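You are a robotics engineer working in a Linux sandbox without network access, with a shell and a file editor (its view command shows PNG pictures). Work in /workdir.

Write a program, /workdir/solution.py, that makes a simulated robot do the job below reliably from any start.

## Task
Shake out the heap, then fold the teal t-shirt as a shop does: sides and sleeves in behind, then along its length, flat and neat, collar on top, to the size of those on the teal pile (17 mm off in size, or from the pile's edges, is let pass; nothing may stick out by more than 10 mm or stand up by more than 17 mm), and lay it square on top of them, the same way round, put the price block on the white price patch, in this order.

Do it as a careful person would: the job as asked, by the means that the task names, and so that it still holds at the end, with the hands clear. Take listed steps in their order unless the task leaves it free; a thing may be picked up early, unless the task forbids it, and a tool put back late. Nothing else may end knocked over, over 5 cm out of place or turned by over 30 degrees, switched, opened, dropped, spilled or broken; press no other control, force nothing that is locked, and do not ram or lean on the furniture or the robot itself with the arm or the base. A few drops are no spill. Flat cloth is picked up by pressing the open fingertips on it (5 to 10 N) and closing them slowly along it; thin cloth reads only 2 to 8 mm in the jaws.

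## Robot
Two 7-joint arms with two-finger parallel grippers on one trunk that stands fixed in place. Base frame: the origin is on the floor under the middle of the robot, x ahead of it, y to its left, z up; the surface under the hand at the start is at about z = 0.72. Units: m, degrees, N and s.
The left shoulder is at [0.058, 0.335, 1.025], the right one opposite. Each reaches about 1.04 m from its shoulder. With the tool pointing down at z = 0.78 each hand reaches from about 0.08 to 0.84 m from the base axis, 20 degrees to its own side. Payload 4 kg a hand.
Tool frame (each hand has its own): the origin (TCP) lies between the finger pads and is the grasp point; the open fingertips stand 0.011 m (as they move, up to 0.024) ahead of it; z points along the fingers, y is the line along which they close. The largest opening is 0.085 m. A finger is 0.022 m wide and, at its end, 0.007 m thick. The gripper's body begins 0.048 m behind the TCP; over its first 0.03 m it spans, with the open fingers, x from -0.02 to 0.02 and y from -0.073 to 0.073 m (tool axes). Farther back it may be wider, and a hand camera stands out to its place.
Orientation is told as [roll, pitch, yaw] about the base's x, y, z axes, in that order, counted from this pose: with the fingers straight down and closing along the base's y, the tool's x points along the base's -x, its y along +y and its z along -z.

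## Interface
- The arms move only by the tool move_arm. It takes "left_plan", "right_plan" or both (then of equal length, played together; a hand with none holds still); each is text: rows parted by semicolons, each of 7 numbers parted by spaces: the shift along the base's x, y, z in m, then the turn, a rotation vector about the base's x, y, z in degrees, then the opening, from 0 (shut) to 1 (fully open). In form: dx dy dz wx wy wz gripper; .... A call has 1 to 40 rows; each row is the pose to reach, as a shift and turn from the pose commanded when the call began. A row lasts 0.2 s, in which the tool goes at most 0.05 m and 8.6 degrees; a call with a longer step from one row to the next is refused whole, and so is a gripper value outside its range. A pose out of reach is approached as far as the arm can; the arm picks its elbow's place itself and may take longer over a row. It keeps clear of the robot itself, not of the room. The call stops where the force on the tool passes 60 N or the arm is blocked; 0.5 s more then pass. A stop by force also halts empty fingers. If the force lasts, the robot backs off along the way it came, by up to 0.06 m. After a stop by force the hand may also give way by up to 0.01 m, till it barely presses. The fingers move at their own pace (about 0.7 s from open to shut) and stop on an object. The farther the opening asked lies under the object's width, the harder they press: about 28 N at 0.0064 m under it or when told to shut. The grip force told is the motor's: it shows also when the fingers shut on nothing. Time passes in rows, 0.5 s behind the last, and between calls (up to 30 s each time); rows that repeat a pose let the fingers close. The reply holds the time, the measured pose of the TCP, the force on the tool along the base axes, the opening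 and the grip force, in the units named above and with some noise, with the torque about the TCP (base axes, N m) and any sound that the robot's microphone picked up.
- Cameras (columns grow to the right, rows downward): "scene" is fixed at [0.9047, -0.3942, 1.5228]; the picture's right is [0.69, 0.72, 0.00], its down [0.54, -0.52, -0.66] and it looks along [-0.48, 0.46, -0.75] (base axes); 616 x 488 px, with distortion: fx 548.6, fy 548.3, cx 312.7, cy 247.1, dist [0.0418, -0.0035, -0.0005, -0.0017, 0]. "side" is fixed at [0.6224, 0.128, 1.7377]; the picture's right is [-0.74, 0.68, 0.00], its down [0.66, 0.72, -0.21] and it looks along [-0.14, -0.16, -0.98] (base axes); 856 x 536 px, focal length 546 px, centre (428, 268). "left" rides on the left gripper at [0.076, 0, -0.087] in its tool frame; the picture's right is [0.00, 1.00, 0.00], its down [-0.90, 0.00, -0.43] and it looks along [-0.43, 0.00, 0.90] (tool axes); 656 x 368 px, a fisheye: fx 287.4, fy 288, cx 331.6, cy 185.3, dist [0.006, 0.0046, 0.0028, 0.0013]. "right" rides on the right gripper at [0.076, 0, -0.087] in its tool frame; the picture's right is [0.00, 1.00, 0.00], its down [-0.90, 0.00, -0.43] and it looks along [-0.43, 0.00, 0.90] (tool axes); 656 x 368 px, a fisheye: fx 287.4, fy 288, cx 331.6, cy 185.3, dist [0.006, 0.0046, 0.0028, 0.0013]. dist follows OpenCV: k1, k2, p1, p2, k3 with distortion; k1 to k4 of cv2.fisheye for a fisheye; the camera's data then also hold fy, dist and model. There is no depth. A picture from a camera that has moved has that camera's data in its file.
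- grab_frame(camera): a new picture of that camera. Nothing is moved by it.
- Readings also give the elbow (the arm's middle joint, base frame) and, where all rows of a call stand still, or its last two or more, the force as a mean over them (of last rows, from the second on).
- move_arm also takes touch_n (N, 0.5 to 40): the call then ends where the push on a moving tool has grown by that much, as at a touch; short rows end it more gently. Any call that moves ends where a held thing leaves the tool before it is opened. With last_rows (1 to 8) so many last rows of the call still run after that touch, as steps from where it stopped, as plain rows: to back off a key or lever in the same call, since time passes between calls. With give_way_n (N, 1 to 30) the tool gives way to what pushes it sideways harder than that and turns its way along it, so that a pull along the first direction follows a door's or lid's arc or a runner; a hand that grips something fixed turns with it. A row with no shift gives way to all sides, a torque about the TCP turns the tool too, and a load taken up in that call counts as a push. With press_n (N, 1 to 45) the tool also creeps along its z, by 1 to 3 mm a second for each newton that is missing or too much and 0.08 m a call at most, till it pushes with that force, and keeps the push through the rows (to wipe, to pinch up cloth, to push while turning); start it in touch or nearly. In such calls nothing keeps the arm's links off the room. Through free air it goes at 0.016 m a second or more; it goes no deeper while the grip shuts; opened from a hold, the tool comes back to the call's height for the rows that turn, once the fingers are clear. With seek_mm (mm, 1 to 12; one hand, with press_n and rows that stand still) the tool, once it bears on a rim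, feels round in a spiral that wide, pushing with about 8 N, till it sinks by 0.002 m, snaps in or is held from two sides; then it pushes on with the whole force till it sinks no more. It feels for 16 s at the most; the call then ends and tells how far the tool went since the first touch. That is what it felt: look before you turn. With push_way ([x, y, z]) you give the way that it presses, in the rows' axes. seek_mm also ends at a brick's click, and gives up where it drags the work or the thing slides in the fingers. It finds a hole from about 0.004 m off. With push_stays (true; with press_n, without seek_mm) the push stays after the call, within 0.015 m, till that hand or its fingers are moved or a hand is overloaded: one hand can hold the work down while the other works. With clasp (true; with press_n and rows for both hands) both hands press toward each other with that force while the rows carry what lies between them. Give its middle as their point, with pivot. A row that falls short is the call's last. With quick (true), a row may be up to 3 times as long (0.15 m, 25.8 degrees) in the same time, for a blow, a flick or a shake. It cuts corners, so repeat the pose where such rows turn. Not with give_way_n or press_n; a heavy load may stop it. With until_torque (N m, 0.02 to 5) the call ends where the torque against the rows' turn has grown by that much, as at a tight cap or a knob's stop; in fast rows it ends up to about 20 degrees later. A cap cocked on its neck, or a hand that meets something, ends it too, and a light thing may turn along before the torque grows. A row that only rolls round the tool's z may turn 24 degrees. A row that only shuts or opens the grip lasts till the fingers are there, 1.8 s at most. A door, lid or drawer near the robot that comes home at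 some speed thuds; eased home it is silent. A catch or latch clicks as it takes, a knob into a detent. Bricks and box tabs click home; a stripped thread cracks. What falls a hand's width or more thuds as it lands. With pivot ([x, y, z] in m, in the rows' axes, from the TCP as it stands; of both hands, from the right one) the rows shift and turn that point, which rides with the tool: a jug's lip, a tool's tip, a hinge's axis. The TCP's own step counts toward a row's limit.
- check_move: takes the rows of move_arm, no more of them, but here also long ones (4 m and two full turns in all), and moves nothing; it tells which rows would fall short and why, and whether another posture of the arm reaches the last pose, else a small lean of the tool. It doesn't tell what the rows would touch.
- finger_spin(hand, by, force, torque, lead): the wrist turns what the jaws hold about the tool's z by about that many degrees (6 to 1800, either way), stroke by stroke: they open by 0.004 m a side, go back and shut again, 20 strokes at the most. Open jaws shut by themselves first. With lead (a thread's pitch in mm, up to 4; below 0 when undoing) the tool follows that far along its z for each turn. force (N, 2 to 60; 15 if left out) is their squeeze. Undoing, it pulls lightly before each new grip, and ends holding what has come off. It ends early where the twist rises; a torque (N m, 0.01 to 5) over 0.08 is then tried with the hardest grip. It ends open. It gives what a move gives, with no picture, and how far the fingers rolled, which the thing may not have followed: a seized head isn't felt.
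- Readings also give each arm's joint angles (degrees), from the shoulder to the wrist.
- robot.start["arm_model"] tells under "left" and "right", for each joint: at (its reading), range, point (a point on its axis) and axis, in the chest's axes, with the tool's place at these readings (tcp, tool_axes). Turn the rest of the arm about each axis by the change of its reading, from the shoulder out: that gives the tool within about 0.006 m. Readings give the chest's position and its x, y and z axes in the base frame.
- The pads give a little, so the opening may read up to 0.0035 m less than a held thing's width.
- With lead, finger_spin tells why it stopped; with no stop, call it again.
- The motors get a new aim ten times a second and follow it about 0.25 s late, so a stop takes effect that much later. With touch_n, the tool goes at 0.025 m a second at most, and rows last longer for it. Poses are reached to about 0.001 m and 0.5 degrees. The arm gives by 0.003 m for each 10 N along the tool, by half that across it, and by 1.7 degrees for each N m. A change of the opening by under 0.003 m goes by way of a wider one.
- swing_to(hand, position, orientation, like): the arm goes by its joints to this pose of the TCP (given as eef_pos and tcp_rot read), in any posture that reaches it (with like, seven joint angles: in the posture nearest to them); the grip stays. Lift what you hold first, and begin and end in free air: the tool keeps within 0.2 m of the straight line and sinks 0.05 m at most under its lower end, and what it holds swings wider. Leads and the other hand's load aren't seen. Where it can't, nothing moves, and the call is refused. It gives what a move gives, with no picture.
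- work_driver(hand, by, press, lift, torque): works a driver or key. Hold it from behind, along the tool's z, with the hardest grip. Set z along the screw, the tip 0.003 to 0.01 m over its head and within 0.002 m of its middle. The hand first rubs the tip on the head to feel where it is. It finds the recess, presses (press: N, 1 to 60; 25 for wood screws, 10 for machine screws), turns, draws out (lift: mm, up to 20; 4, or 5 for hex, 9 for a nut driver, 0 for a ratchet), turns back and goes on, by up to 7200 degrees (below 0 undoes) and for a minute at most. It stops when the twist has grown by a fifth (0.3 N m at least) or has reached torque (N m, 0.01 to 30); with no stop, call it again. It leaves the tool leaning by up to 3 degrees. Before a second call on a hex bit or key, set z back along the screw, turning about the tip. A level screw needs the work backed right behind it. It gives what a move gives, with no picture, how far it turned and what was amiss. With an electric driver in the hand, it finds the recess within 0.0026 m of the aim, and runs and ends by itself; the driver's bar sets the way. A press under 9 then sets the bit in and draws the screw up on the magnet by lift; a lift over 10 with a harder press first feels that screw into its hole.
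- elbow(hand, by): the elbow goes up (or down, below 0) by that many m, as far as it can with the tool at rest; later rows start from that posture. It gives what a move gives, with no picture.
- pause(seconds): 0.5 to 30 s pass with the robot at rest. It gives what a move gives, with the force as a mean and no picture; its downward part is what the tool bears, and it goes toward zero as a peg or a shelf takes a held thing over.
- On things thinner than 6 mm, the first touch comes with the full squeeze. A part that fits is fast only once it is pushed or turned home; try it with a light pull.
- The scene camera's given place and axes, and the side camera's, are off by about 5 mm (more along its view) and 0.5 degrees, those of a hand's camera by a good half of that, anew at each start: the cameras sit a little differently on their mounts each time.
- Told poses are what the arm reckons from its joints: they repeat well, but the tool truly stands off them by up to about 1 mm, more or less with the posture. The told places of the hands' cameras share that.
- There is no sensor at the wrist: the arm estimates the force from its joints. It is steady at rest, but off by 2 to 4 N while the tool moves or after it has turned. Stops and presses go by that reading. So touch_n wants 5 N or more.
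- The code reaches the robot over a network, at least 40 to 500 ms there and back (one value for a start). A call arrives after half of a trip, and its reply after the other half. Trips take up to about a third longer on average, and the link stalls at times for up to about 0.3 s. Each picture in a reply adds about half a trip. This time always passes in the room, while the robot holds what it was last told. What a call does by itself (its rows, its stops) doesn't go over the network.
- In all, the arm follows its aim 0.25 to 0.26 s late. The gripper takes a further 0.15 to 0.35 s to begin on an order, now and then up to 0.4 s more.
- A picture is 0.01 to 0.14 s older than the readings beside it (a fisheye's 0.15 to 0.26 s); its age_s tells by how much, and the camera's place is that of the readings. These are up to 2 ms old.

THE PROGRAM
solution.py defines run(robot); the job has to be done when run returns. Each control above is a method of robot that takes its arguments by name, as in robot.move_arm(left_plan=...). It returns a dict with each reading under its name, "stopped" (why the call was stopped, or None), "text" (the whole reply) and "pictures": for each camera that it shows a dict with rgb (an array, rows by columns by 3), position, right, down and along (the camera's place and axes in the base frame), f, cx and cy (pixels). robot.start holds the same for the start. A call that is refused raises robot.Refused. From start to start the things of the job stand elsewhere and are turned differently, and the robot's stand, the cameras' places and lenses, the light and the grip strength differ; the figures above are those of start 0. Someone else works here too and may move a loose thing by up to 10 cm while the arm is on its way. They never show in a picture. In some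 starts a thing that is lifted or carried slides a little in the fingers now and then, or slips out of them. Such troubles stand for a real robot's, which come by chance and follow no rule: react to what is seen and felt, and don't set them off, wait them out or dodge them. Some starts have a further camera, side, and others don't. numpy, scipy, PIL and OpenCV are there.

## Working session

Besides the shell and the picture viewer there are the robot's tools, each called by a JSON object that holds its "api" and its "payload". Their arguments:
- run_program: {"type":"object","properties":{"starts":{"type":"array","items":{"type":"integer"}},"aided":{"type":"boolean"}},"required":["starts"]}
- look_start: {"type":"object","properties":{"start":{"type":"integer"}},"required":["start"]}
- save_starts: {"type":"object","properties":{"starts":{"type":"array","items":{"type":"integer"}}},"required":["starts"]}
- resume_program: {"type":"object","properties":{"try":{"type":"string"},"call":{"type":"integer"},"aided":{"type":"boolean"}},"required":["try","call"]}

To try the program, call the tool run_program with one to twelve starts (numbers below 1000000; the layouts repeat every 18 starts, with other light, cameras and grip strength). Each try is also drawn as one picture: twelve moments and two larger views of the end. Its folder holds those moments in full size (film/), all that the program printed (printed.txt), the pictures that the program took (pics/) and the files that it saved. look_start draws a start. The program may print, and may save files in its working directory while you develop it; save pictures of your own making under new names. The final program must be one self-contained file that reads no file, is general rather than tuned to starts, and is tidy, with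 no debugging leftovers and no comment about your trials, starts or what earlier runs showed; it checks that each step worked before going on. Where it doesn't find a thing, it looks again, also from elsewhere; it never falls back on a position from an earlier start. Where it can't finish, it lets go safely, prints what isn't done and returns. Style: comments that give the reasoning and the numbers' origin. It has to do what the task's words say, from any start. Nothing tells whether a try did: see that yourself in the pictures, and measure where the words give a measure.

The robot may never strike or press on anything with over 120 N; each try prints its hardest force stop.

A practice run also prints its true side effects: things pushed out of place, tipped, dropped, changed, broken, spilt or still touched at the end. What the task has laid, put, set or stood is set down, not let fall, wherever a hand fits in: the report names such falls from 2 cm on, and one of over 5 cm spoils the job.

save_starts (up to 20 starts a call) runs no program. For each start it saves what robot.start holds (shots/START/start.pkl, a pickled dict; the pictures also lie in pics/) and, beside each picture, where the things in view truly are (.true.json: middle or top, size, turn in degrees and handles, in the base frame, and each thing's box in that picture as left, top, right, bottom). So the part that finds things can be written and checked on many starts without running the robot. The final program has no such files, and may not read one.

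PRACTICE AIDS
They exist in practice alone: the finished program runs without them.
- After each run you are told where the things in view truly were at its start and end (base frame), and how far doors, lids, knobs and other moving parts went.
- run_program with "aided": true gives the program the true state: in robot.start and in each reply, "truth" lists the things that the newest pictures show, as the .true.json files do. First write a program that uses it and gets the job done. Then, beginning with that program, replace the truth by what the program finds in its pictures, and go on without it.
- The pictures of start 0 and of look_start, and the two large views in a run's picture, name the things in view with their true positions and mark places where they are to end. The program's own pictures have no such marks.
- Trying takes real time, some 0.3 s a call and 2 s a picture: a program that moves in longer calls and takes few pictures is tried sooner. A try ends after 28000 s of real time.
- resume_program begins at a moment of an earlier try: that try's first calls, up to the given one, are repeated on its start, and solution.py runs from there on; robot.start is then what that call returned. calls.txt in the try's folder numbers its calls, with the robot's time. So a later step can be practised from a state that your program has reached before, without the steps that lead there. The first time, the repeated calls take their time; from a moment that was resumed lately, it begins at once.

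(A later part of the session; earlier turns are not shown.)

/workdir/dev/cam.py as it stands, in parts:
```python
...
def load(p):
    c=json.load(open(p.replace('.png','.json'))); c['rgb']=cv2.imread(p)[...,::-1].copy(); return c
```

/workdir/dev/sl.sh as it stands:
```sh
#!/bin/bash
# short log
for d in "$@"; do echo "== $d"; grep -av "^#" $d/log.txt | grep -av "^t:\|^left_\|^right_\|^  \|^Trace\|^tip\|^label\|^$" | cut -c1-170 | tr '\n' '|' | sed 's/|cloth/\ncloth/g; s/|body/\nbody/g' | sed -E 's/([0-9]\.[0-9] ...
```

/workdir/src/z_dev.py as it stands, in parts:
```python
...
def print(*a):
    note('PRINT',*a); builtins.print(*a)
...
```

View /workdir/pics/m.png

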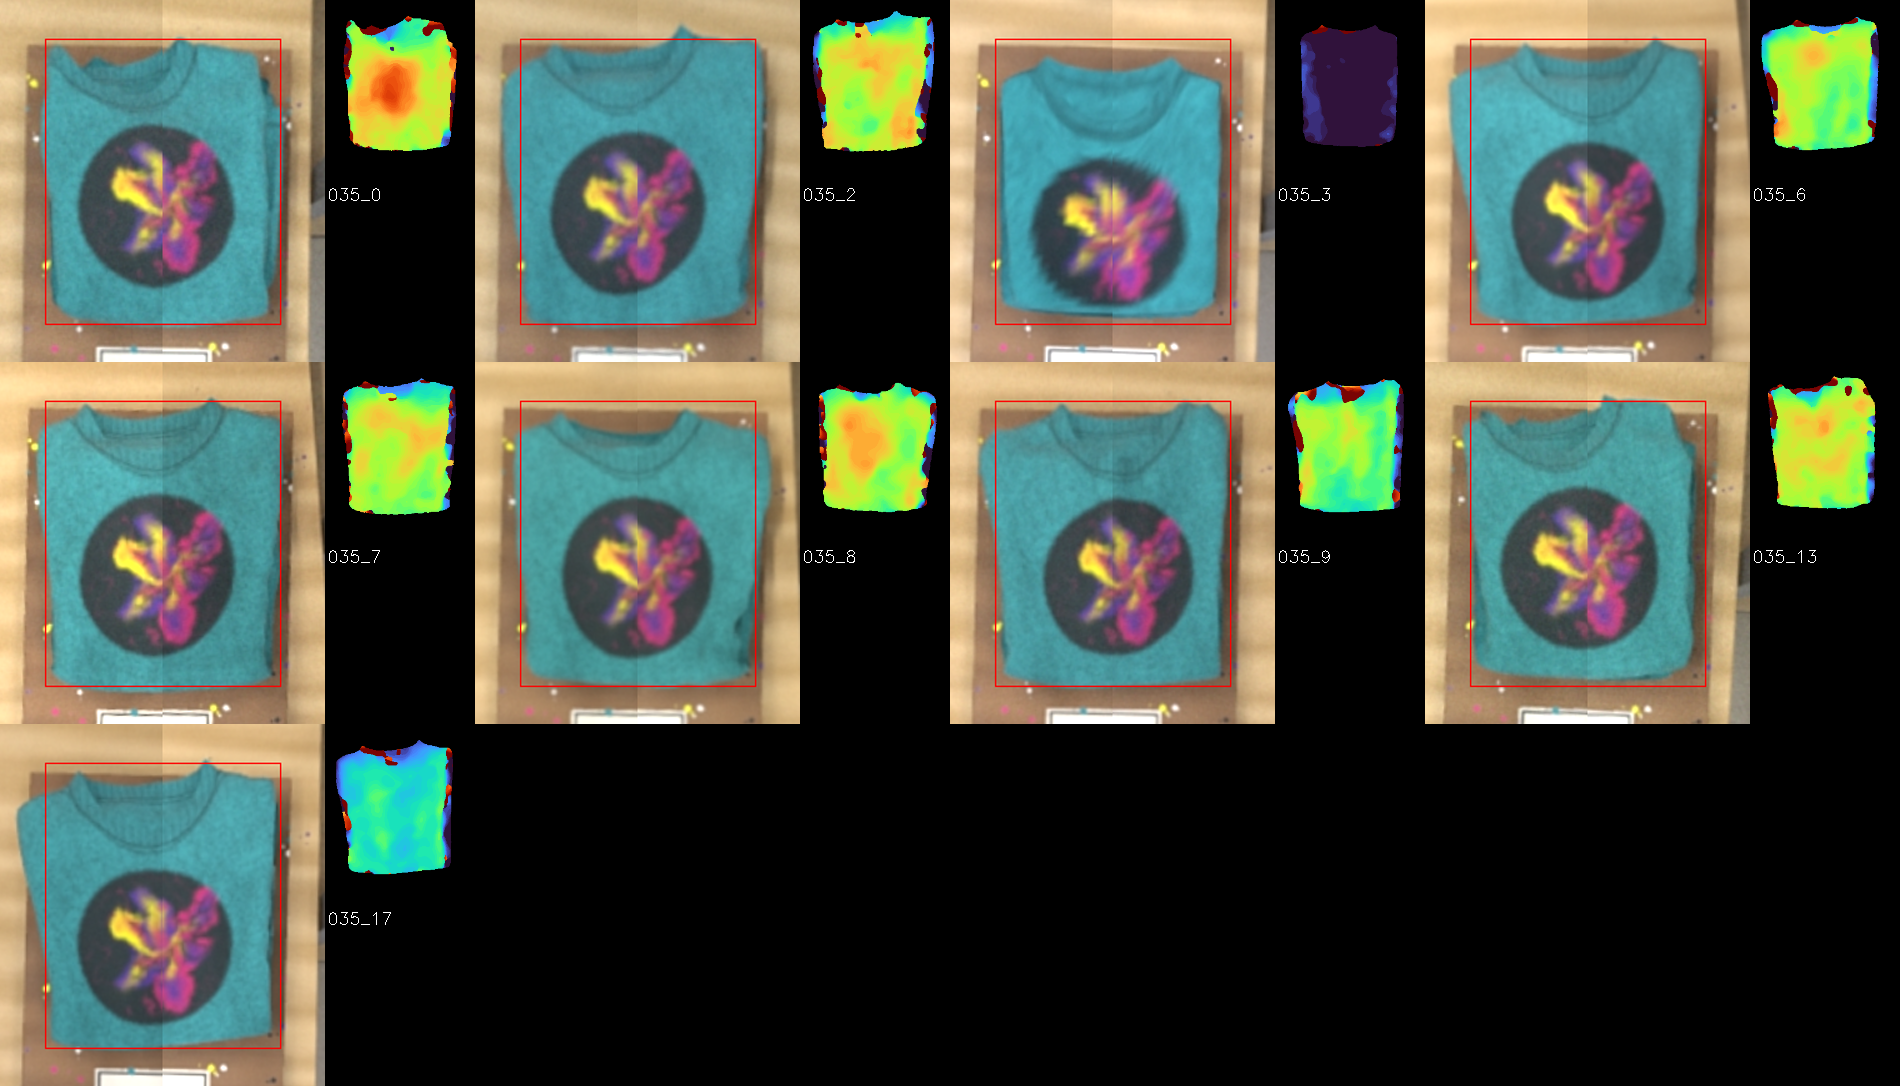

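```bash
cd /workdir && ls runs/035_start7; cat runs/035_start7/printed.txt | head -40; grep -a "look" runs/035_start7/log.txt | cut -c1-400 | tail -30; cat dev/patch.py; cat /tmp/p2.py
```

```text
calls.txt
film
film.png
log.txt
pics
printed.txt
solution.py
ERR Setback('the price block does not come to stand on its patch')
#45 look right stack_shirt/shake_out/spread_by_tips/take_lowest_tip/locate_lowest_tip ([[0.762, 0.121, 1.411], [0.795, 0.048, 1.162], [0.733, 0.196, 0.922], [0.805, 0.04, 1.099]], 'neck', [0.759, 0.116, 0.976], 'top', 1.426, 'open', 0.11, 'centre', [0.767, 0.123, 1.137], 'corners', [[0.806, 0.028, 1.107], [0.839, 0.151, 1.107], [0.717, 0.202, 0.941], [0.711, 0.114, 1.025]])
#48 look right stack_shirt/shake_out/spread_by_tips/take_lowest_tip/locate_lowest_tip ([[0.762, 0.121, 1.411], [0.798, 0.046, 1.164], [0.734, 0.19, 0.921], [0.809, 0.038, 1.1]], 'neck', [0.765, 0.113, 0.976], 'top', 1.426, 'open', 0.11, 'centre', [0.77, 0.121, 1.137], 'corners', [[0.811, 0.026, 1.108], [0.84, 0.149, 1.107], [0.718, 0.195, 0.939], [0.714, 0.109, 1.025]])
#51 look right stack_shirt/shake_out/spread_by_tips/take_lowest_tip/locate_lowest_tip ([[0.762, 0.121, 1.411], [0.799, 0.046, 1.163], [0.733, 0.191, 0.921], [0.809, 0.038, 1.099]], 'neck', [0.764, 0.113, 0.976], 'top', 1.426, 'open', 0.11, 'centre', [0.769, 0.121, 1.137], 'corners', [[0.811, 0.027, 1.108], [0.84, 0.15, 1.107], [0.717, 0.195, 0.939], [0.719, 0.101, 1.029]])
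#59 look left stack_shirt/shake_out/see_shirt/overview ([[0.755, 0.379, 0.737], [0.822, 0.153, 0.722], [0.539, -0.031, 0.722], [0.944, 0.106, 0.727]], 'neck', [0.726, -0.039, 0.722], 'top', 0.762, 'open', 0.63, 'centre', [0.726, 0.13, 0.726], 'corners', [[0.782, -0.042, 0.724], [0.95, 0.115, 0.727], [0.742, 0.393, 0.744], [0.525, -0.018, 0.731]])
#67 look left stack_shirt/shake_out/see_shirt/overview ([[0.521, 0.236, 0.728], [0.539, -0.042, 0.732], [0.786, -0.07, 0.721], [0.826, 0.224, 0.721]], 'neck', [0.929, 0.085, 0.722], 'top', 0.749, 'open', 0.8, 'centre', [0.747, 0.089, 0.727], 'corners', [[0.533, -0.058, 0.722], [0.904, -0.026, 0.724], [0.902, 0.226, 0.725], [0.521, 0.236, 0.728]])
#75 look left stack_shirt/fold_sides/see_front/see_shirt/overview ([[0.53, 0.128, 0.729], [0.539, -0.031, 0.727], [0.786, -0.072, 0.722], [0.836, 0.062, 0.724]], 'neck', [0.937, 0.109, 0.722], 'top', 0.749, 'open', 0.65, 'centre', [0.745, 0.078, 0.728], 'corners', [[0.534, -0.041, 0.722], [0.9, -0.024, 0.729], [0.947, 0.157, 0.732], [0.537, 0.164, 0.725]])
#83 look right stack_shirt ([[0.523, 0.121, 0.729], [0.56, 0.066, 0.722], [0.846, 0.131, 0.725], [0.837, 0.049, 0.721]], 'neck', [0.934, 0.09, 0.722], 'top', 0.749, 'open', 0.48, 'centre', [0.749, 0.09, 0.729], 'corners', [[0.534, 0.001, 0.728], [0.928, 0.008, 0.736], [0.933, 0.168, 0.728], [0.523, 0.145, 0.723]])
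#86 look right stack_shirt/stereo_pair ([[0.523, 0.121, 0.729], [0.56, 0.066, 0.722], [0.846, 0.131, 0.725], [0.837, 0.049, 0.721]], 'neck', [0.934, 0.09, 0.722], 'top', 0.749, 'open', 0.48, 'centre', [0.749, 0.09, 0.729], 'corners', [[0.534, 0.001, 0.728], [0.928, 0.008, 0.736], [0.933, 0.168, 0.728], [0.523, 0.145, 0.723]])
#89 look right stack_shirt/stereo_pair ([[0.523, 0.121, 0.729], [0.56, 0.066, 0.722], [0.846, 0.131, 0.725], [0.837, 0.049, 0.721]], 'neck', [0.934, 0.09, 0.722], 'top', 0.749, 'open', 0.48, 'centre', [0.749, 0.09, 0.729], 'corners', [[0.534, 0.001, 0.728], [0.928, 0.008, 0.736], [0.933, 0.168, 0.728], [0.523, 0.145, 0.723]])
#92 look right stack_shirt/pinch_across/see_strip/see_front/see_shirt/overview ([[0.523, 0.121, 0.729], [0.56, 0.066, 0.722], [0.846, 0.131, 0.725], [0.837, 0.049, 0.721]], 'neck', [0.934, 0.09, 0.722], 'top', 0.749, 'open', 0.48, 'centre', [0.749, 0.09, 0.729], 'corners', [[0.534, 0.001, 0.728], [0.928, 0.008, 0.736], [0.933, 0.168, 0.728], [0.523, 0.145, 0.723]])
#102 look right stack_shirt/finish/stereo_pair ([[0.838, -0.207, 0.784], [0.802, -0.297, 0.78], [0.802, -0.216, 0.789], [0.786, -0.287, 0.789]], 'neck', [0.855, -0.243, 0.772], 'top', 0.807, 'open', 0.29, 'centre', [0.741, -0.244, 0.785], 'corners', [[0.637, -0.323, 0.781], [0.846, -0.343, 0.779], [0.852, -0.156, 0.777], [0.647, -0.156, 0.786]])
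#105 look right stack_shirt/finish/stereo_pair ([[0.838, -0.207, 0.784], [0.802, -0.297, 0.78], [0.802, -0.216, 0.789], [0.786, -0.287, 0.789]], 'neck', [0.855, -0.243, 0.772], 'top', 0.807, 'open', 0.29, 'centre', [0.741, -0.244, 0.785], 'corners', [[0.637, -0.323, 0.781], [0.846, -0.343, 0.779], [0.852, -0.156, 0.777], [0.647, -0.156, 0.786]])
#110 look right stack_shirt/finish/stereo_pair ([[0.837, -0.205, 0.776], [0.806, -0.298, 0.778], [0.803, -0.215, 0.789], [0.788, -0.285, 0.779]], 'neck', [0.857, -0.24, 0.772], 'top', 0.801, 'open', 0.29, 'centre', [0.742, -0.243, 0.782], 'corners', [[0.846, -0.347, 0.776], [0.853, -0.152, 0.776], [0.646, -0.153, 0.784], [0.637, -0.324, 0.779]])
#113 look right stack_shirt/finish/stereo_pair ([[0.837, -0.205, 0.776], [0.806, -0.298, 0.778], [0.803, -0.215, 0.789], [0.788, -0.285, 0.779]], 'neck', [0.857, -0.24, 0.772], 'top', 0.801, 'open', 0.29, 'centre', [0.742, -0.243, 0.782], 'corners', [[0.846, -0.347, 0.776], [0.853, -0.152, 0.776], [0.646, -0.153, 0.784], [0.637, -0.324, 0.779]])
#116 look left place_block/find_block/search ([[0.837, -0.205, 0.776], [0.806, -0.298, 0.778], [0.803, -0.215, 0.789], [0.788, -0.285, 0.779]], 'neck', [0.857, -0.24, 0.772], 'top', 0.801, 'open', 0.29, 'centre', [0.742, -0.243, 0.782], 'corners', [[0.846, -0.347, 0.776], [0.853, -0.152, 0.776], [0.646, -0.153, 0.784], [0.637, -0.324, 0.779]])
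#119 look left place_block/find_block/search ([[0.837, -0.205, 0.776], [0.806, -0.298, 0.778], [0.803, -0.215, 0.789], [0.788, -0.285, 0.779]], 'neck', [0.857, -0.24, 0.772], 'top', 0.801, 'open', 0.29, 'centre', [0.742, -0.243, 0.782], 'corners', [[0.846, -0.347, 0.776], [0.853, -0.152, 0.776], [0.646, -0.153, 0.784], [0.637, -0.324, 0.779]])
#126 look right place_block/find_block/search ([[0.837, -0.205, 0.776], [0.806, -0.298, 0.778], [0.803, -0.215, 0.789], [0.788, -0.285, 0.779]], 'neck', [0.857, -0.24, 0.772], 'top', 0.801, 'open', 0.29, 'centre', [0.742, -0.243, 0.782], 'corners', [[0.846, -0.347, 0.776], [0.853, -0.152, 0.776], [0.646, -0.153, 0.784], [0.637, -0.324, 0.779]])
#129 look right place_block/search ([[0.837, -0.205, 0.776], [0.806, -0.298, 0.778], [0.803, -0.215, 0.789], [0.788, -0.285, 0.779]], 'neck', [0.857, -0.24, 0.772], 'top', 0.801, 'open', 0.29, 'centre', [0.742, -0.243, 0.782], 'corners', [[0.846, -0.347, 0.776], [0.853, -0.152, 0.776], [0.646, -0.153, 0.784], [0.637, -0.324, 0.779]])
#136 look right place_block/find_block/search ([[0.837, -0.205, 0.776], [0.806, -0.298, 0.778], [0.803, -0.215, 0.789], [0.788, -0.285, 0.779]], 'neck', [0.857, -0.24, 0.772], 'top', 0.801, 'open', 0.29, 'centre', [0.742, -0.243, 0.782], 'corners', [[0.846, -0.347, 0.776], [0.853, -0.152, 0.776], [0.646, -0.153, 0.784], [0.637, -0.324, 0.779]])
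#139 look right place_block/search ([[0.837, -0.205, 0.776], [0.806, -0.298, 0.778], [0.803, -0.215, 0.789], [0.788, -0.285, 0.779]], 'neck', [0.857, -0.24, 0.772], 'top', 0.801, 'open', 0.29, 'centre', [0.742, -0.243, 0.782], 'corners', [[0.846, -0.347, 0.776], [0.853, -0.152, 0.776], [0.646, -0.153, 0.784], [0.637, -0.324, 0.779]])
#146 look right place_block/find_block/search ([[0.837, -0.205, 0.776], [0.806, -0.298, 0.778], [0.803, -0.215, 0.789], [0.788, -0.285, 0.779]], 'neck', [0.857, -0.24, 0.772], 'top', 0.801, 'open', 0.29, 'centre', [0.742, -0.243, 0.782], 'corners', [[0.846, -0.347, 0.776], [0.853, -0.152, 0.776], [0.646, -0.153, 0.784], [0.637, -0.324, 0.779]])
#149 look right place_block/search ([[0.837, -0.205, 0.776], [0.806, -0.298, 0.778], [0.803, -0.215, 0.789], [0.788, -0.285, 0.779]], 'neck', [0.857, -0.24, 0.772], 'top', 0.801, 'open', 0.29, 'centre', [0.742, -0.243, 0.782], 'corners', [[0.846, -0.347, 0.776], [0.853, -0.152, 0.776], [0.646, -0.153, 0.784], [0.637, -0.324, 0.779]])
#156 look right place_block/find_block/search ([[0.837, -0.205, 0.776], [0.806, -0.298, 0.778], [0.803, -0.215, 0.789], [0.788, -0.285, 0.779]], 'neck', [0.857, -0.24, 0.772], 'top', 0.801, 'open', 0.29, 'centre', [0.742, -0.243, 0.782], 'corners', [[0.846, -0.347, 0.776], [0.853, -0.152, 0.776], [0.646, -0.153, 0.784], [0.637, -0.324, 0.779]])
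#159 look right place_block/search ([[0.837, -0.205, 0.776], [0.806, -0.298, 0.778], [0.803, -0.215, 0.789], [0.788, -0.285, 0.779]], 'neck', [0.857, -0.24, 0.772], 'top', 0.801, 'open', 0.29, 'centre', [0.742, -0.243, 0.782], 'corners', [[0.846, -0.347, 0.776], [0.853, -0.152, 0.776], [0.646, -0.153, 0.784], [0.637, -0.324, 0.779]])
#166 look right place_block/find_block/search ([[0.837, -0.205, 0.776], [0.806, -0.298, 0.778], [0.803, -0.215, 0.789], [0.788, -0.285, 0.779]], 'neck', [0.857, -0.24, 0.772], 'top', 0.801, 'open', 0.29, 'centre', [0.742, -0.243, 0.782], 'corners', [[0.846, -0.347, 0.776], [0.853, -0.152, 0.776], [0.646, -0.153, 0.784], [0.637, -0.324, 0.779]])
#169 look right place_block/search ([[0.837, -0.205, 0.776], [0.806, -0.298, 0.778], [0.803, -0.215, 0.789], [0.788, -0.285, 0.779]], 'neck', [0.857, -0.24, 0.772], 'top', 0.801, 'open', 0.29, 'centre', [0.742, -0.243, 0.782], 'corners', [[0.846, -0.347, 0.776], [0.853, -0.152, 0.776], [0.646, -0.153, 0.784], [0.637, -0.324, 0.779]])
#176 look right place_block/find_block/search ([[0.837, -0.205, 0.776], [0.806, -0.298, 0.778], [0.803, -0.215, 0.789], [0.788, -0.285, 0.779]], 'neck', [0.857, -0.24, 0.772], 'top', 0.801, 'open', 0.29, 'centre', [0.742, -0.243, 0.782], 'corners', [[0.846, -0.347, 0.776], [0.853, -0.152, 0.776], [0.646, -0.153, 0.784], [0.637, -0.324, 0.779]])
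#179 look right place_block/search ([[0.837, -0.205, 0.776], [0.806, -0.298, 0.778], [0.803, -0.215, 0.789], [0.788, -0.285, 0.779]], 'neck', [0.857, -0.24, 0.772], 'top', 0.801, 'open', 0.29, 'centre', [0.742, -0.243, 0.782], 'corners', [[0.846, -0.347, 0.776], [0.853, -0.152, 0.776], [0.646, -0.153, 0.784], [0.637, -0.324, 0.779]])
#186 look right place_block/find_block/search ([[0.837, -0.205, 0.776], [0.806, -0.298, 0.778], [0.803, -0.215, 0.789], [0.788, -0.285, 0.779]], 'neck', [0.857, -0.24, 0.772], 'top', 0.801, 'open', 0.29, 'centre', [0.742, -0.243, 0.782], 'corners', [[0.846, -0.347, 0.776], [0.853, -0.152, 0.776], [0.646, -0.153, 0.784], [0.637, -0.324, 0.779]])
#189 look right place_block/search ([[0.837, -0.205, 0.776], [0.806, -0.298, 0.778], [0.803, -0.215, 0.789], [0.788, -0.285, 0.779]], 'neck', [0.857, -0.24, 0.772], 'top', 0.801, 'open', 0.29, 'centre', [0.742, -0.243, 0.782], 'corners', [[0.846, -0.347, 0.776], [0.853, -0.152, 0.776], [0.646, -0.153, 0.784], [0.637, -0.324, 0.779]])
import sys,os; sys.path.insert(0,'/workdir/dev')
from cam import load
PX,PY,PA=map(float,os.environ.get('PILE','0.751,-0.254,1').split(','))
BX,BY,BA=map(float,os.environ.get('BLOCK','0.568,0.395,-64').split(','))
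seq=iter(os.environ.get('SEQ','015_start1/pics/006,015_start1/pics/027,015_start0/pics/028,022_start0/pics/047,022_start0/pics/057,022_start0/pics/068').split(','))
def see_shirt(arms,pile,hands=HANDS):
    overview(arms,hands[0]); p=load('/workdir/runs/'+next(seq)+'_left.png'); col=sample(p,level(MAP,0.725))
    return Cloth(col,teal_parts(col,pile.hides(p,0.725)|(MAP[...,1]<-0.125))[0])
def pile_outline(p,z): return Frame((PX,PY),PA),np.array([0.226,0.184])
def lowest_tip(p,top): return top-[0,0,0.5]
def tip_in_depth(a,b,t): return t
blk=[Frame((BX,BY),BA)]
def white_label(p,z,size): return blk[0] if size[0]<0.06 else Frame((PX-0.18,PY),PA+90)
_mb=move_block
def move_block(arms,hand,block,goal,*a,**k):
    w=Arms.width; Arms.width=lambda s,h:0.03 if h=='left' else 0.05
    _mb(arms,hand,block,goal,*a,**k); Arms.width=w; blk[0]=goal
_mv=Arms.move
def mv(s,*a,**k):
    if 'touch_n' in k and k.get('speed')==0.015: a=({'right':s.shifted('right',-0.03*UP)},)
    _mv(s,*a,**k)
    if k.get('touch_n')==6: s.last['stopped']='touch'
Arms.move=mv
def see_strip(arms,pile): return see_front(arms,pile,('right',))
class _P: print_share=1
def measure_packet(p,pile): return _P,np.zeros((2,2)),np.zeros((5,5,2))+pile.frame.origin,np.full((5,5),0.025)
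_w=Arms.width
Arms.width=lambda s,h:max(_w(s,h),0.005)
import sys,os; sys.path.insert(0,'/workdir/dev')
from cam import load
PX,PY,PA=map(float,os.environ.get('PILE','0.751,-0.254,1').split(','))
BX,BY,BA=map(float,os.environ.get('BLOCK','0.568,0.395,-64').split(','))
seq=iter(os.environ.get('SEQ','015_start1/pics/006,015_start1/pics/027,015_start0/pics/028,022_start0/pics/047,022_start0/pics/057,022_start0/pics/068').split(','))
def see_shirt(arms,pile,hands=HANDS):
    overview(arms,hands[0]); p=load('/workdir/runs/'+next(seq)+'_left.png'); col=sample(p,level(MAP,0.725))
    return Cloth(col,teal_parts(col,pile.hides(p,0.725)|(MAP[...,1]<-0.125))[0])
def pile_outline(p,z): return Frame((PX,PY),PA),np.array([0.226,0.184])
def lowest_tip(p,top): return top-[0,0,0.5]
def tip_in_depth(a,b,t): return t
blk=[Frame((BX,BY),BA)]
def white_label(p,z,size): return blk[0] if size[0]<0.06 else Frame((PX-0.18,PY),PA+90)
_mb=move_block
def move_block(arms,hand,block,goal,*a,**k):
    w=Arms.width; Arms.width=lambda s,h:0.03 if h=='left' else 0.05
    _mb(arms,hand,block,goal,*a,**k); Arms.width=w; blk[0]=goal
_mv=Arms.move
def mv(s,*a,**k):
    if 'touch_n' in k and k.get('speed')==0.015: a=({'right':s.shifted('right',-0.03*UP)},)
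    _mv(s,*a,**k)
    if k.get('touch_n')==6: s.last['stopped']='touch'
Arms.move=mv
def see_strip(arms,pile): return see_front(arms,pile,('right',))
class _P: print_share=1
def measure_packet(p,pile): return _P,np.zeros((2,2)),np.zeros((5,5,2))+pile.frame.origin,np.full((5,5),0.025)
_w=Arms.width
Arms.width=lambda s,h:max(_w(s,h),0.005)
import copy,traceback
_ch=Arms.check_hold; busy=[0]; seen=set()
def ch(s,*hands):
    where=traceback.extract_stack()[-3:-1]; key=tuple((f.name,f.lineno) for f in where)
    if busy[0]: return
    busy[0]=1
    for lost in hands:
        a=copy.deepcopy(s); a.opening[lost]=1e-6
        builtins.print('--',key,lost,'lost'); let_go(a)
    busy[0]=0
Arms.check_hold=ch
_fin=finish
def finish(arms,pile):
    _fin(arms,pile); busy[0]=1; builtins.print('-- clear'); pile.clear(arms)
    for pl in ((0.51,0.1),(0.51,-0.1),(0.7,0.42),(1.0,0.1),(0.6,-0.25)):
        builtins.print('-- fetch',pl); overview(arms); fetch(arms,np.array(pl))
    for ang,o in ((-60,(0.62,0.3)),(-75,(0.68,0.33)),(-40,(0.55,0.25)),(38,(0.52,0.0))):
        builtins.print('-- shoulders',ang); overview(arms); sh=Frame(o,ang)
        class C: mask=filled(sh.world(SHIRT))
        spread_by_shoulders(arms,C,sh)
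```

```bash
cd /workdir && dev/sl.sh runs/035_* | cut -c1-420; python3 -c "
import json
for o in json.load(open('shots/0/pics/000_scene.true.json')) if True else []:
    print(o)
" 2>&1 | cut -c1-900
```

```text
== runs/035_start0
pile [ 0.748 -0.253] 0.9 [0.226 0.184]|top 0.768
cloth 29155 0.02|fit [ 0.615 -0.147] 60 0.55|corner [0.794 0.035] 0.3 True|span 0.464
cloth 96865 0.0|fit [0.5   0.084] 16 0.87|corner [ 0.852 -0.068] 0.3 False|span 0.486
cloth 88999 0.09|fit [0.49  0.106] 13 1.0
cloth 126349 0.91|open? [0.522 0.129] -7.6 0.446 [0.312 0.304 0.303] [ 0.179 -0.154]
body 0.91 [0.522 0.129] -7.6 0.446 0.28 [[147, -164], [153, -150], [163, -138], [178, -162], [158, -125]]|tuck [4.0, 4.0]
body 0.94 [0.526 0.091] 3.9 0.44 0.278 [[117, -119], [119, -121], [102, -124], [85, -186], [74, -121]]|first [0.088 0.081]|tuck [4.4, 2.7]|pile [ 0.748 -0.253] 0.8 [0.228 0.184]
body 0.9 [0.527 0.126] -5.8 0.437 0.282 [[90, -94], [87, -87], [85, -85], [82, -80], [75, -89]]|fold [0.709 0.111] -8.6 0.045|cross [6.1, 4.8]|laid [[-4.0, 0.0], [3.0, 4.0]] [ 4. 21. 35. 45. 69.]|patted [[-1.0, 2.0], [2.0, 4.0]] [ 9. 19. 31. 43. 68.]|<run_path>.Setback: the price block is not to be seen|
== runs/035_start1
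pile [ 0.752 -0.23 ] -4.6 [0.228 0.184]|top 0.769
cloth 27321 0.0|fit [ 0.516 -0.108] 51 0.55|corner [0.756 0.245] 0.3 True|span 0.476
cloth 83277 0.0|fit [0.501 0.077] 21 0.93|corner [ 0.865 -0.049] 0.3 False|span 0.474
cloth 84175 0.0|fit [0.453 0.126] 3 0.94|corner [0.76  0.389] 0.19 True|PRINT Setback: the left hand holds nothing
cloth 84224 0.0|fit [0.453 0.127] 3 0.92|corner [0.759 0.389] 0.18 True|span 0.513|PRINT Setback: the right hand holds nothing
cloth 27077 0.0|fit [ 0.594 -0.207] 67 0.68|corner [0.826 0.105] 0.25 True|span 0.476
cloth 83461 0.0|fit [0.469 0.104] 10 0.85|corner [ 0.807 -0.086] 0.31 False|PRINT Setback: no cloth hangs under the hand
cloth 28006 0.0|fit [ 0.526 -0.182] 51 0.56|corner [0.832 0.092] 0.21 True|PRINT Setback: no cloth hangs under the hand
cloth 27496 0.21|fit [ 0.628 -0.229] 78 0.63|corner [0.841 0.103] 0.23 True|span 0.464
cloth 105299 0.45|fit [ 0.61 -0.09] 37 0.44|corner [0.749 0.389] 0.21 True|span 0.486
cloth 92793 0.0|fit [0.503 0.098] 12 0.96|corner [ 0.847 -0.082] 0.28 False|span 0.496
cloth 86258 0.0|fit [0.483 0.11 ] 9 1.0|corner [ 0.822 -0.087] 0.31 False|span 0.506
cloth 87180 0.0|fit [0.501 0.11 ] 13 0.97|corner [ 0.854 -0.063] 0.29 False|span 0.475
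cloth 85042 0.0|<run_path>.OutOfTime: the time for trying again is used up|
== runs/035_start13
pile [ 0.766 -0.251] 3.2 [0.226 0.183]|top 0.768
cloth 27611 0.0|fit [1.017 0.318] -147 0.55|corner [0.691 0.245] 0.29 True|span 0.468
cloth 99773 0.0|fit [0.51  0.094] 11 0.99|corner [ 0.852 -0.088] 0.3 False|span 0.483
cloth 104221 0.85|fit [0.521 0.078] 18 0.99
cloth 123904 0.9|open? [0.521 0.122] -5.0 0.438 [0.308 0.301 0.297] [ 0.165 -0.15 ]
body 0.9 [0.521 0.122] -5.0 0.438 0.278 [[150, -158], [152, -150], [155, -141], [163, -158], [145, -134]]|tuck [4.8, 2.9]
body 0.93 [0.525 0.087] 5.6 0.44 0.278 [[122, -118], [120, -121], [103, -126], [88, -195], [80, -137]]|first [0.091 0.084]|tuck [4.0, 3.2]|pile [ 0.766 -0.251] 3.5 [0.227 0.184]
body 0.93 [0.526 0.117] -2.9 0.43 0.28 [[83, -90], [85, -83], [83, -81], [81, -78], [78, -89]]|fold [0.711 0.11 ] -4.9 0.042|cross [6.0, 4.4]|laid [[2.0, -3.0], [-5.0, -6.0]] [17. 24. 35. 41. 68.]|patted [[4.0, 4.0], [-6.0, -6.0]] [14. 22. 28. 33. 65.]|<run_path>.Setback: the price block is not to be seen|
== runs/035_start14
pile [ 0.781 -0.255] 1.6 [0.228 0.184]|top 0.769
cloth 26158 0.0|fit [ 0.495 -0.091] 45 0.51|corner [0.753 0.241] 0.29 True|span 0.470
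cloth 73014 0.0|fit [0.5   0.064] 23 0.83|corner [ 0.55  -0.035] 0.19 True|span 0.447
cloth 52511 0.0|fit [1.008 0.015] 166 0.54|corner [0.755 0.379] 0.22 True|span 0.499
cloth 78954 0.85|fit [0.626 0.355] -81 0.9|corner [0.76  0.401] 0.22 True|span 0.488
cloth 68128 0.33|fit [0.611 0.377] -70 0.73|corner [ 0.527 -0.034] 0.22 True|span 0.431
cloth 67888 0.22|fit [ 0.947 -0.09 ] 131 0.55|corner [0.76  0.359] 0.15 True|span 0.463
cloth 76007 0.26|fit [ 0.993 -0.062] 135 0.58|corner [ 0.542 -0.037] 0.2 True|span 0.463
cloth 52953 0.01|fit [0.615 0.342] -74 0.34|corner [ 0.526 -0.034] 0.17 True|span 0.471
cloth 53615 0.19|fit [ 0.392 -0.003] 10 0.62|corner [ 0.786 -0.042] 0.23 True|span 0.426
cloth 92554 0.11|fit [0.48  0.099] 9 1.0|corner [ 0.518 -0.041] 0.22 True|span 0.480
cloth 84072 0.0|fit [0.644 0.365] -77 0.94|corner [0.754 0.403] 0.21 True|span 0.479
cloth 83880 0.0|fit [0.638 0.359] -81 0.89|corner [0.743 0.39 ] 0.23 True|span 0.471
cloth 82633 0.0|<run_path>.OutOfTime: the time for trying again is used up|
== runs/035_start16
pile [ 0.77  -0.234] -2.1 [0.23  0.185]|top 0.769
cloth 27197 0.0|fit [ 0.495 -0.085] 45 0.51|corner [0.755 0.244] 0.3 True|span 0.474
cloth 80013 0.0|fit [0.487 0.075] 19 0.94|corner [ 0.845 -0.059] 0.3 False|PRINT Setback: no cloth hangs under the hand
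cloth 28757 0.0|fit [ 0.609 -0.222] 71 0.62|corner [0.846 0.101] 0.21 True|PRINT Setback: no cloth hangs under the hand
cloth 28891 0.0|fit [ 0.586 -0.22 ] 66 0.61|corner [0.837 0.095] 0.23 True|PRINT Setback: no cloth hangs under the hand
cloth 30635 0.0|fit [ 0.543 -0.194] 59 0.59|corner [0.848 0.092] 0.22 True|PRINT Setback: no cloth hangs under the hand
cloth 30379 0.0|fit [ 0.548 -0.199] 60 0.63|corner [0.844 0.096] 0.21 True|PRINT Setback: no cloth hangs under the hand
cloth 30793 0.0|fit [0.7   0.449] -86 0.58|corner [0.855 0.085] 0.21 True|PRINT Setback: no cloth hangs under the hand
cloth 32223 0.0|fit [ 0.693 -0.234] 83 0.49|corner [0.88 0.12] 0.22 True|PRINT Setback: no cloth hangs under the hand
cloth 32395 0.0|fit [ 0.645 -0.233] 77 0.56|corner [0.861 0.101] 0.23 True|PRINT Setback: no cloth hangs under the hand
cloth 32610 0.0|fit [0.65  0.428] -83 0.48|corner [0.865 0.104] 0.25 True|span 0.453
cloth 95321 0.0|fit [0.532 0.128] 1 0.46|corner [0.742 0.377] 0.23 True|span 0.487|PRINT Setback: the right hand holds nothing
cloth 35295 0.0|fit [0.876 0.36 ] -131 0.59|corner [0.876 0.121] 0.26 True|span 0.473
cloth 84161 0.01|fit [0.466 0.112] -3 0.65
cloth 124148 1.0|open? [0.524 0.055] 19.0 0.445 [0.297 0.291 0.277] [ 0.16  -0.205]|<run_path>.OutOfTime: the time for trying again is used up|
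== runs/035_start17
pile [ 0.747 -0.242] 0.6 [0.221 0.18 ]|top 0.767
cloth 25139 0.0|fit [ 0.728 -0.178] 80 0.48|corner [0.743 0.033] 0.28 True|span 0.472
cloth 97281 0.0|fit [0.51  0.071] 23 1.0|corner [ 0.874 -0.037] 0.31 False|span 0.488
cloth 49269 0.0|fit [ 0.986 -0.031] 163 0.41|corner [0.744 0.409] 0.23 True|span 0.503
cloth 102459 0.43|fit [0.517 0.102] 13 1.0
cloth 129832 0.92|open? [0.528 0.099] 0.6 0.435 [0.315 0.316 0.316] [ 0.173 -0.171]
body 0.92 [0.528 0.099] 0.6 0.435 0.27 [[158, -157], [158, -159], [157, -159], [169, -169], [135, -139]]|tuck [3.5, 3.1]
body 0.92 [0.543 0.06 ] 13.7 0.462 0.264 [[127, -115], [119, -129], [101, -147], [84, -171], [70, -134]]|first [0.089 0.078]|tuck [2.7, 3.5]|pile [ 0.748 -0.242] 0.6 [0.222 0.182]
body 0.95 [0.524 0.104] 2.0 0.426 0.274 [[88, -87], [91, -90], [90, -90], [87, -87], [87, -92]]|fold [0.714 0.111] 1.4 0.049|cross [5.9, 6.2]|laid [[3.0, 19.0], [3.0, -2.0]] [ 4. 12. 17. 22. 68.]|patted [[4.0, 18.0], [2.0, -1.0]] [ 4. 13. 17. 20. 67.]|PRINT Not done well: the shirt reaches 18 mm past the pile|<run_path>.Setback: the price block is not to be seen|
== runs/035_start2
pile [ 0.763 -0.223] 5.6 [0.229 0.185]|top 0.769
cloth 26516 0.0|fit [ 0.51  -0.114] 51 0.54|corner [0.749 0.24 ] 0.3 True|span 0.467
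cloth 69351 0.0|fit [0.44  0.134] 8 1.0|corner [ 0.549 -0.049] 0.25 True|span 0.471
cloth 72464 0.0|fit [0.601 0.378] -80 0.82|corner [ 0.524 -0.038] 0.27 True|span 0.496
cloth 64365 0.09|fit [1.023 0.061] 153 0.75|corner [ 0.549 -0.057] 0.21 True|span 0.492
cloth 79019 0.0|fit [0.63  0.367] -80 0.87|corner [0.746 0.404] 0.18 True|span 0.470
cloth 84238 0.03|fit [0.629 0.353] -76 0.99
cloth 117862 0.86|open? [0.523 0.096] -1.2 0.423 [0.304 0.296 0.29 ] [ 0.151 -0.157]
body 0.86 [0.523 0.096] -1.2 0.423 0.286 [[149, -155], [148, -148], [148, -139], [164, -166], [161, -125]]|tuck [4.0, 3.5]
body 0.92 [0.542 0.06 ] 12.0 0.444 0.275 [[128, -116], [121, -124], [105, -128], [82, -174], [70, -146]]|first [0.086 0.077]|tuck [4.4, 3.3]|pile [ 0.763 -0.223] 5.3 [0.229 0.185]
body 0.92 [0.533 0.09 ] 2.8 0.428 0.284 [[88, -92], [91, -89], [90, -88], [86, -91], [86, -98]]|fold [0.718 0.1  ] 0.5 0.049|cross [7.3, 6.8]|laid [[5.0, 14.0], [3.0, 7.0]] [ 9. 24. 33. 37. 38.]|patted [[8.0, 13.0], [2.0, 9.0]] [ 5. 21. 28. 33. 54.]|<run_path>.Setback: the price block is not to be seen|
== runs/035_start3
pile [ 0.779 -0.256] 1.8 [0.226 0.183]|top 0.768
cloth 29817 0.02|fit [ 0.618 -0.147] 60 0.55|corner [0.802 0.033] 0.3 True|span 0.468
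cloth 103312 0.0|fit [0.524 0.078] 17 0.87|corner [ 0.875 -0.071] 0.3 False|span 0.495
cloth 101130 0.9|fit [0.511 0.098] 15 0.94
cloth 128772 0.96|open? [0.522 0.12 ] -3.6 0.443 [0.304 0.303 0.303] [ 0.179 -0.162]
body 0.96 [0.522 0.12 ] -3.6 0.443 0.274 [[149, -155], [152, -151], [157, -146], [176, -172], [145, -143]]|tuck [3.6, 2.4]|again [3.6, 4.4]
body 0.96 [0.535 0.099] 8.4 0.453 0.265 [[131, -118], [118, -126], [101, -138], [82, -200], [64, -134]]|first [0.081 0.081]|tuck [4.4, 3.6]|pile [ 0.779 -0.256] 1.7 [0.227 0.184]
body 0.95 [0.52  0.127] -1.7 0.432 0.279 [[89, -78], [89, -88], [89, -86], [87, -83], [80, -89]]|fold [0.707 0.125] -3.7 0.047|cross [6.4, 5.2]|laid [[-10.0, -1.0], [-1.0, 21.0]] [21. 24. 32. 40. 69.]|patted [[-7.0, 4.0], [-3.0, 18.0]] [16. 20. 27. 36. 59.]|PRINT Folding anew: the shirt reaches 18 mm past the pile|pile [ 0.779 -0.256] 1.8 [0.227 0.184]
cloth 26539 0.41|fit [0.651 0.426] -86 0.35|corner [0.853 0.096] 0.26 True|span 0.452
cloth 64857 0.52|fit [0.481 0.036] 42 0.63|corner [0.717 0.376] 0.23 True|span 0.447
cloth 67066 0.36|fit [ 0.907 -0.136] 137 0.45|corner [0.667 0.249] 0.27 True|span 0.302
cloth 61100 0.37|fit [ 0.961 -0.103] 132 0.62|corner [ 0.533 -0.039] 0.22 True|span 0.428
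cloth 79077 0.16|fit [0.502 0.048] 29 0.55|corner [0.72  0.362] 0.25 True|span 0.444
cloth 66319 0.0|<run_path>.OutOfTime: the time for trying again is used up|
== runs/035_start6
pile [ 0.767 -0.232] -5.0 [0.226 0.184]|top 0.767
cloth 25338 0.0|fit [0.513 0.353] -42 0.45|corner [0.744 0.033] 0.28 True|span 0.446
cloth 78679 0.0|fit [0.489 0.078] 18 1.0|corner [ 0.536 -0.041] 0.21 True|span 0.469
cloth 80566 0.0|fit [0.65  0.368] -83 0.83|corner [0.758 0.381] 0.2 True|span 0.455
cloth 77996 0.0|fit [0.637 0.371] -89 0.73|corner [0.738 0.371] 0.25 True|span 0.442
cloth 80183 0.0|fit [0.572 0.343] -59 0.38|corner [ 0.517 -0.04 ] 0.28 True|span 0.473
cloth 79368 0.0|fit [0.479 0.07 ] 26 0.72|corner [ 0.533 -0.038] 0.2 True|span 0.459
cloth 88300 0.87|fit [0.67  0.352] -84 0.8|corner [0.943 0.075] 0.31 False|span 0.486
cloth 78083 0.0|fit [0.467 0.106] 11 0.48|corner [0.752 0.401] 0.18 True|span 0.480
cloth 113341 0.0|fit [0.883 0.324] -110 0.46|corner [ 0.535 -0.043] 0.22 True|span 0.475
cloth 111102 0.07|fit [0.88  0.308] -114 0.46|corner [ 0.525 -0.04 ] 0.18 True|span 0.484
cloth 100052 0.91|fit [0.523 0.082] 18 0.97
cloth 128985 0.91|open? [0.529 0.112] -1.1 0.436 [0.313 0.314 0.313] [ 0.157 -0.175]
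body 0.91 [0.529 0.112] -1.1 0.436 0.269 [[157, -156], [157, -157], [155, -159], [156, -173], [139, -143]]|tuck [3.6, 4.1]
body 0.95 [0.542 0.071] 13.3 0.461 0.266 [[125, -114], [121, -128], [101, -149], [83, -172], [69, -144]]|first [0.089 0.075]|tuck [3.6, 3.2]|pile [ 0.767 -0.232] -5.2 [0.227 0.184]
body 0.96 [0.534 0.111] 4.0 0.429 0.272 [[87, -80], [89, -89], [88, -84], [86, -85], [86, -93]]|fold [0.718 0.126] 2.3 0.046|cross [5.2, 5.6]|laid [[-0.0, 15.0], [3.0, 1.0]] [11. 23. 29. 36. 44.]|patted [[-0.0, 16.0], [1.0, 0.0]] [ 9. 22. 26. 33. 36.]|<run_path>.Setback: the price block is not to be seen|
== runs/035_start7
pile [ 0.747 -0.243] -3.5 [0.226 0.183]|top 0.768
cloth 26919 0.0|fit [ 0.494 -0.087] 44 0.51|corner [0.756 0.24 ] 0.3 True|span 0.484
cloth 65817 0.0|fit [0.999 0.074] 158 1.0|corner [ 0.543 -0.047] 0.25 True|span 0.477
cloth 91733 0.84|fit [0.646 0.351] -77 0.92
cloth 119749 0.85|open? [0.531 0.091] -1.7 0.429 [0.299 0.299 0.298] [ 0.159 -0.155]
body 0.85 [0.531 0.091] -1.7 0.429 0.289 [[149, -150], [150, -150], [153, -143], [161, -155], [158, -130]]|tuck [3.4, 2.7]
body 0.87 [0.548 0.054] 10.4 0.442 0.274 [[121, -114], [122, -126], [101, -140], [83, -167], [76, -132]]|first [0.091 0.083]|tuck [3.0, 2.7]|pile [ 0.748 -0.243] -4.0 [0.228 0.183]
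body 0.98 [0.53 0.08] 2.6 0.419 0.283 [[91, -90], [93, -94], [91, -88], [82, -85], [82, -92]]|fold [0.717 0.091] 0.3 0.049|cross [5.3, 5.7]|laid [[-2.0, 3.0], [5.0, 4.0]] [20. 23. 31. 39. 60.]|patted [[0.0, 5.0], [4.0, 4.0]] [10. 20. 27. 33. 34.]|<run_path>.Setback: the price block does not come to stand on its patch|
== runs/035_start8
pile [ 0.778 -0.242] -2.3 [0.226 0.183]|top 0.768
cloth 25010 0.0|fit [0.518 0.361] -44 0.46|corner [0.745 0.035] 0.28 True|span 0.474
cloth 84576 0.0|fit [0.491 0.097] 19 1.0|corner [ 0.852 -0.039] 0.31 False|PRINT Setback: no cloth hangs under the hand
cloth 32138 0.0|fit [ 0.674 -0.219] 84 0.7|corner [0.84  0.083] 0.29 True|PRINT Setback: no cloth hangs under the hand
cloth 27118 0.0|fit [ 0.609 -0.22 ] 77 0.55|corner [0.835 0.094] 0.23 True|span 0.463
cloth 81364 0.0|fit [0.474 0.088] 13 1.0|corner [ 0.814 -0.085] 0.3 False|span 0.483
cloth 97640 0.38|fit [1.112 0.217] -170 0.49|corner [0.764 0.379] 0.21 True|span 0.490
cloth 91404 0.0|fit [0.495 0.102] 12 1.0|corner [ 0.838 -0.077] 0.29 False|span 0.492
cloth 92126 0.24|fit [0.501 0.097] 15 1.0
cloth 122706 0.9|open? [0.519 0.119] -4.9 0.437 [0.3   0.296 0.291] [ 0.167 -0.153]
body 0.9 [0.519 0.119] -4.9 0.437 0.277 [[146, -154], [149, -147], [152, -138], [165, -164], [148, -128]]|tuck [4.8, 2.4]|again [4.8, 3.7]
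body 0.9 [0.529 0.091] 5.0 0.44 0.272 [[120, -116], [118, -120], [101, -128], [84, -195], [70, -125]]|first [0.083 0.085]|tuck [3.1, 3.1]|pile [ 0.779 -0.242] -2.4 [0.226 0.184]
body 0.93 [0.518 0.124] -4.6 0.428 0.282 [[87, -91], [90, -90], [91, -85], [88, -86], [84, -94]]|fold [0.706 0.113] -6.9 0.048|cross [5.1, 5.4]|laid [[-9.0, -0.0], [2.0, 16.0]] [ 9. 26. 33. 43. 66.]|patted [[-6.0, 3.0], [1.0, 14.0]] [ 8. 22. 28. 36. 62.]|<run_path>.Setback: the price block is not to be seen|
== runs/035_start9
pile [ 0.747 -0.235] 0.0 [0.223 0.182]|top 0.768
cloth 26180 0.0|fit [0.519 0.362] -44 0.49|corner [0.744 0.036] 0.28 True|span 0.458
cloth 94609 0.0|fit [0.518 0.065] 22 0.93|corner [ 0.882 -0.052] 0.31 False|span 0.492
cloth 93414 0.31|fit [0.529 0.082] 19 0.93
cloth 132948 0.95|open? [0.524 0.104] -1.4 0.443 [0.315 0.316 0.316] [ 0.176 -0.157]
body 0.95 [0.524 0.104] -1.4 0.443 0.27 [[157, -158], [158, -158], [162, -155], [175, -156], [155, -135]]|tuck [3.7, 4.4]
body 1.02 [0.537 0.067] 10.0 0.46 0.266 [[119, -119], [125, -130], [106, -145], [88, -163], [76, -141]]|first [0.091 0.089]|tuck [3.2, 3.2]|pile [ 0.747 -0.235] 0.0 [0.225 0.182]
body 0.97 [0.514 0.1  ] -1.3 0.419 0.277 [[76, -72], [83, -81], [84, -79], [84, -75], [82, -81]]|PRINT Setback: the sides are not folded in evenly
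cloth 65997 1.01|fit [0.741 0.421] -94 0.37|corner [0.927 0.178] 0.33 True|PRINT Setback: no cloth hangs under the hand
cloth 29512 0.39|fit [ 0.636 -0.227] 81 0.63|corner [0.853 0.095] 0.22 True|span 0.440
cloth 75048 0.16|fit [ 0.956 -0.096] 133 0.7|corner [ 0.805 -0.021] 0.28 True|span 0.507
cloth 99261 0.31|fit [0.637 0.346] -66 0.93
cloth 128248 0.81|open? [0.534 0.107] -1.6 0.428 [0.312 0.31  0.31 ] [ 0.192 -0.189]
body 0.81 [0.534 0.107] -1.6 0.428 0.281 [[157, -156], [155, -155], [153, -156], [192, -190], [180, -114]]|tuck [4.4, 3.7]
body 0.96 [0.549 0.069] 11.4 0.452 0.275 [[133, -118], [125, -130], [100, -145], [83, -170], [83, -125]]|first [0.104 0.082]|tuck [3.9, 3.7]|pile [ 0.747 -0.235] 0.0 [0.224 0.182]
body 0.98 [0.537 0.1  ] 2.6 0.431 0.275 [[84, -87], [88, -87], [90, -80], [91, -76], [97, -75]]|fold [0.723 0.113] 5.0 0.045|cross [6.4, 6.0]|laid [[4.0, 10.0], [4.0, -2.0]] [14. 20. 26. 36. 69.]|patted [[0.0, 13.0], [2.0, 0.0]] [11. 17. 22. 29. 69.]|<run_path>.Setback: the price block is not to be seen|
time_s
things
```

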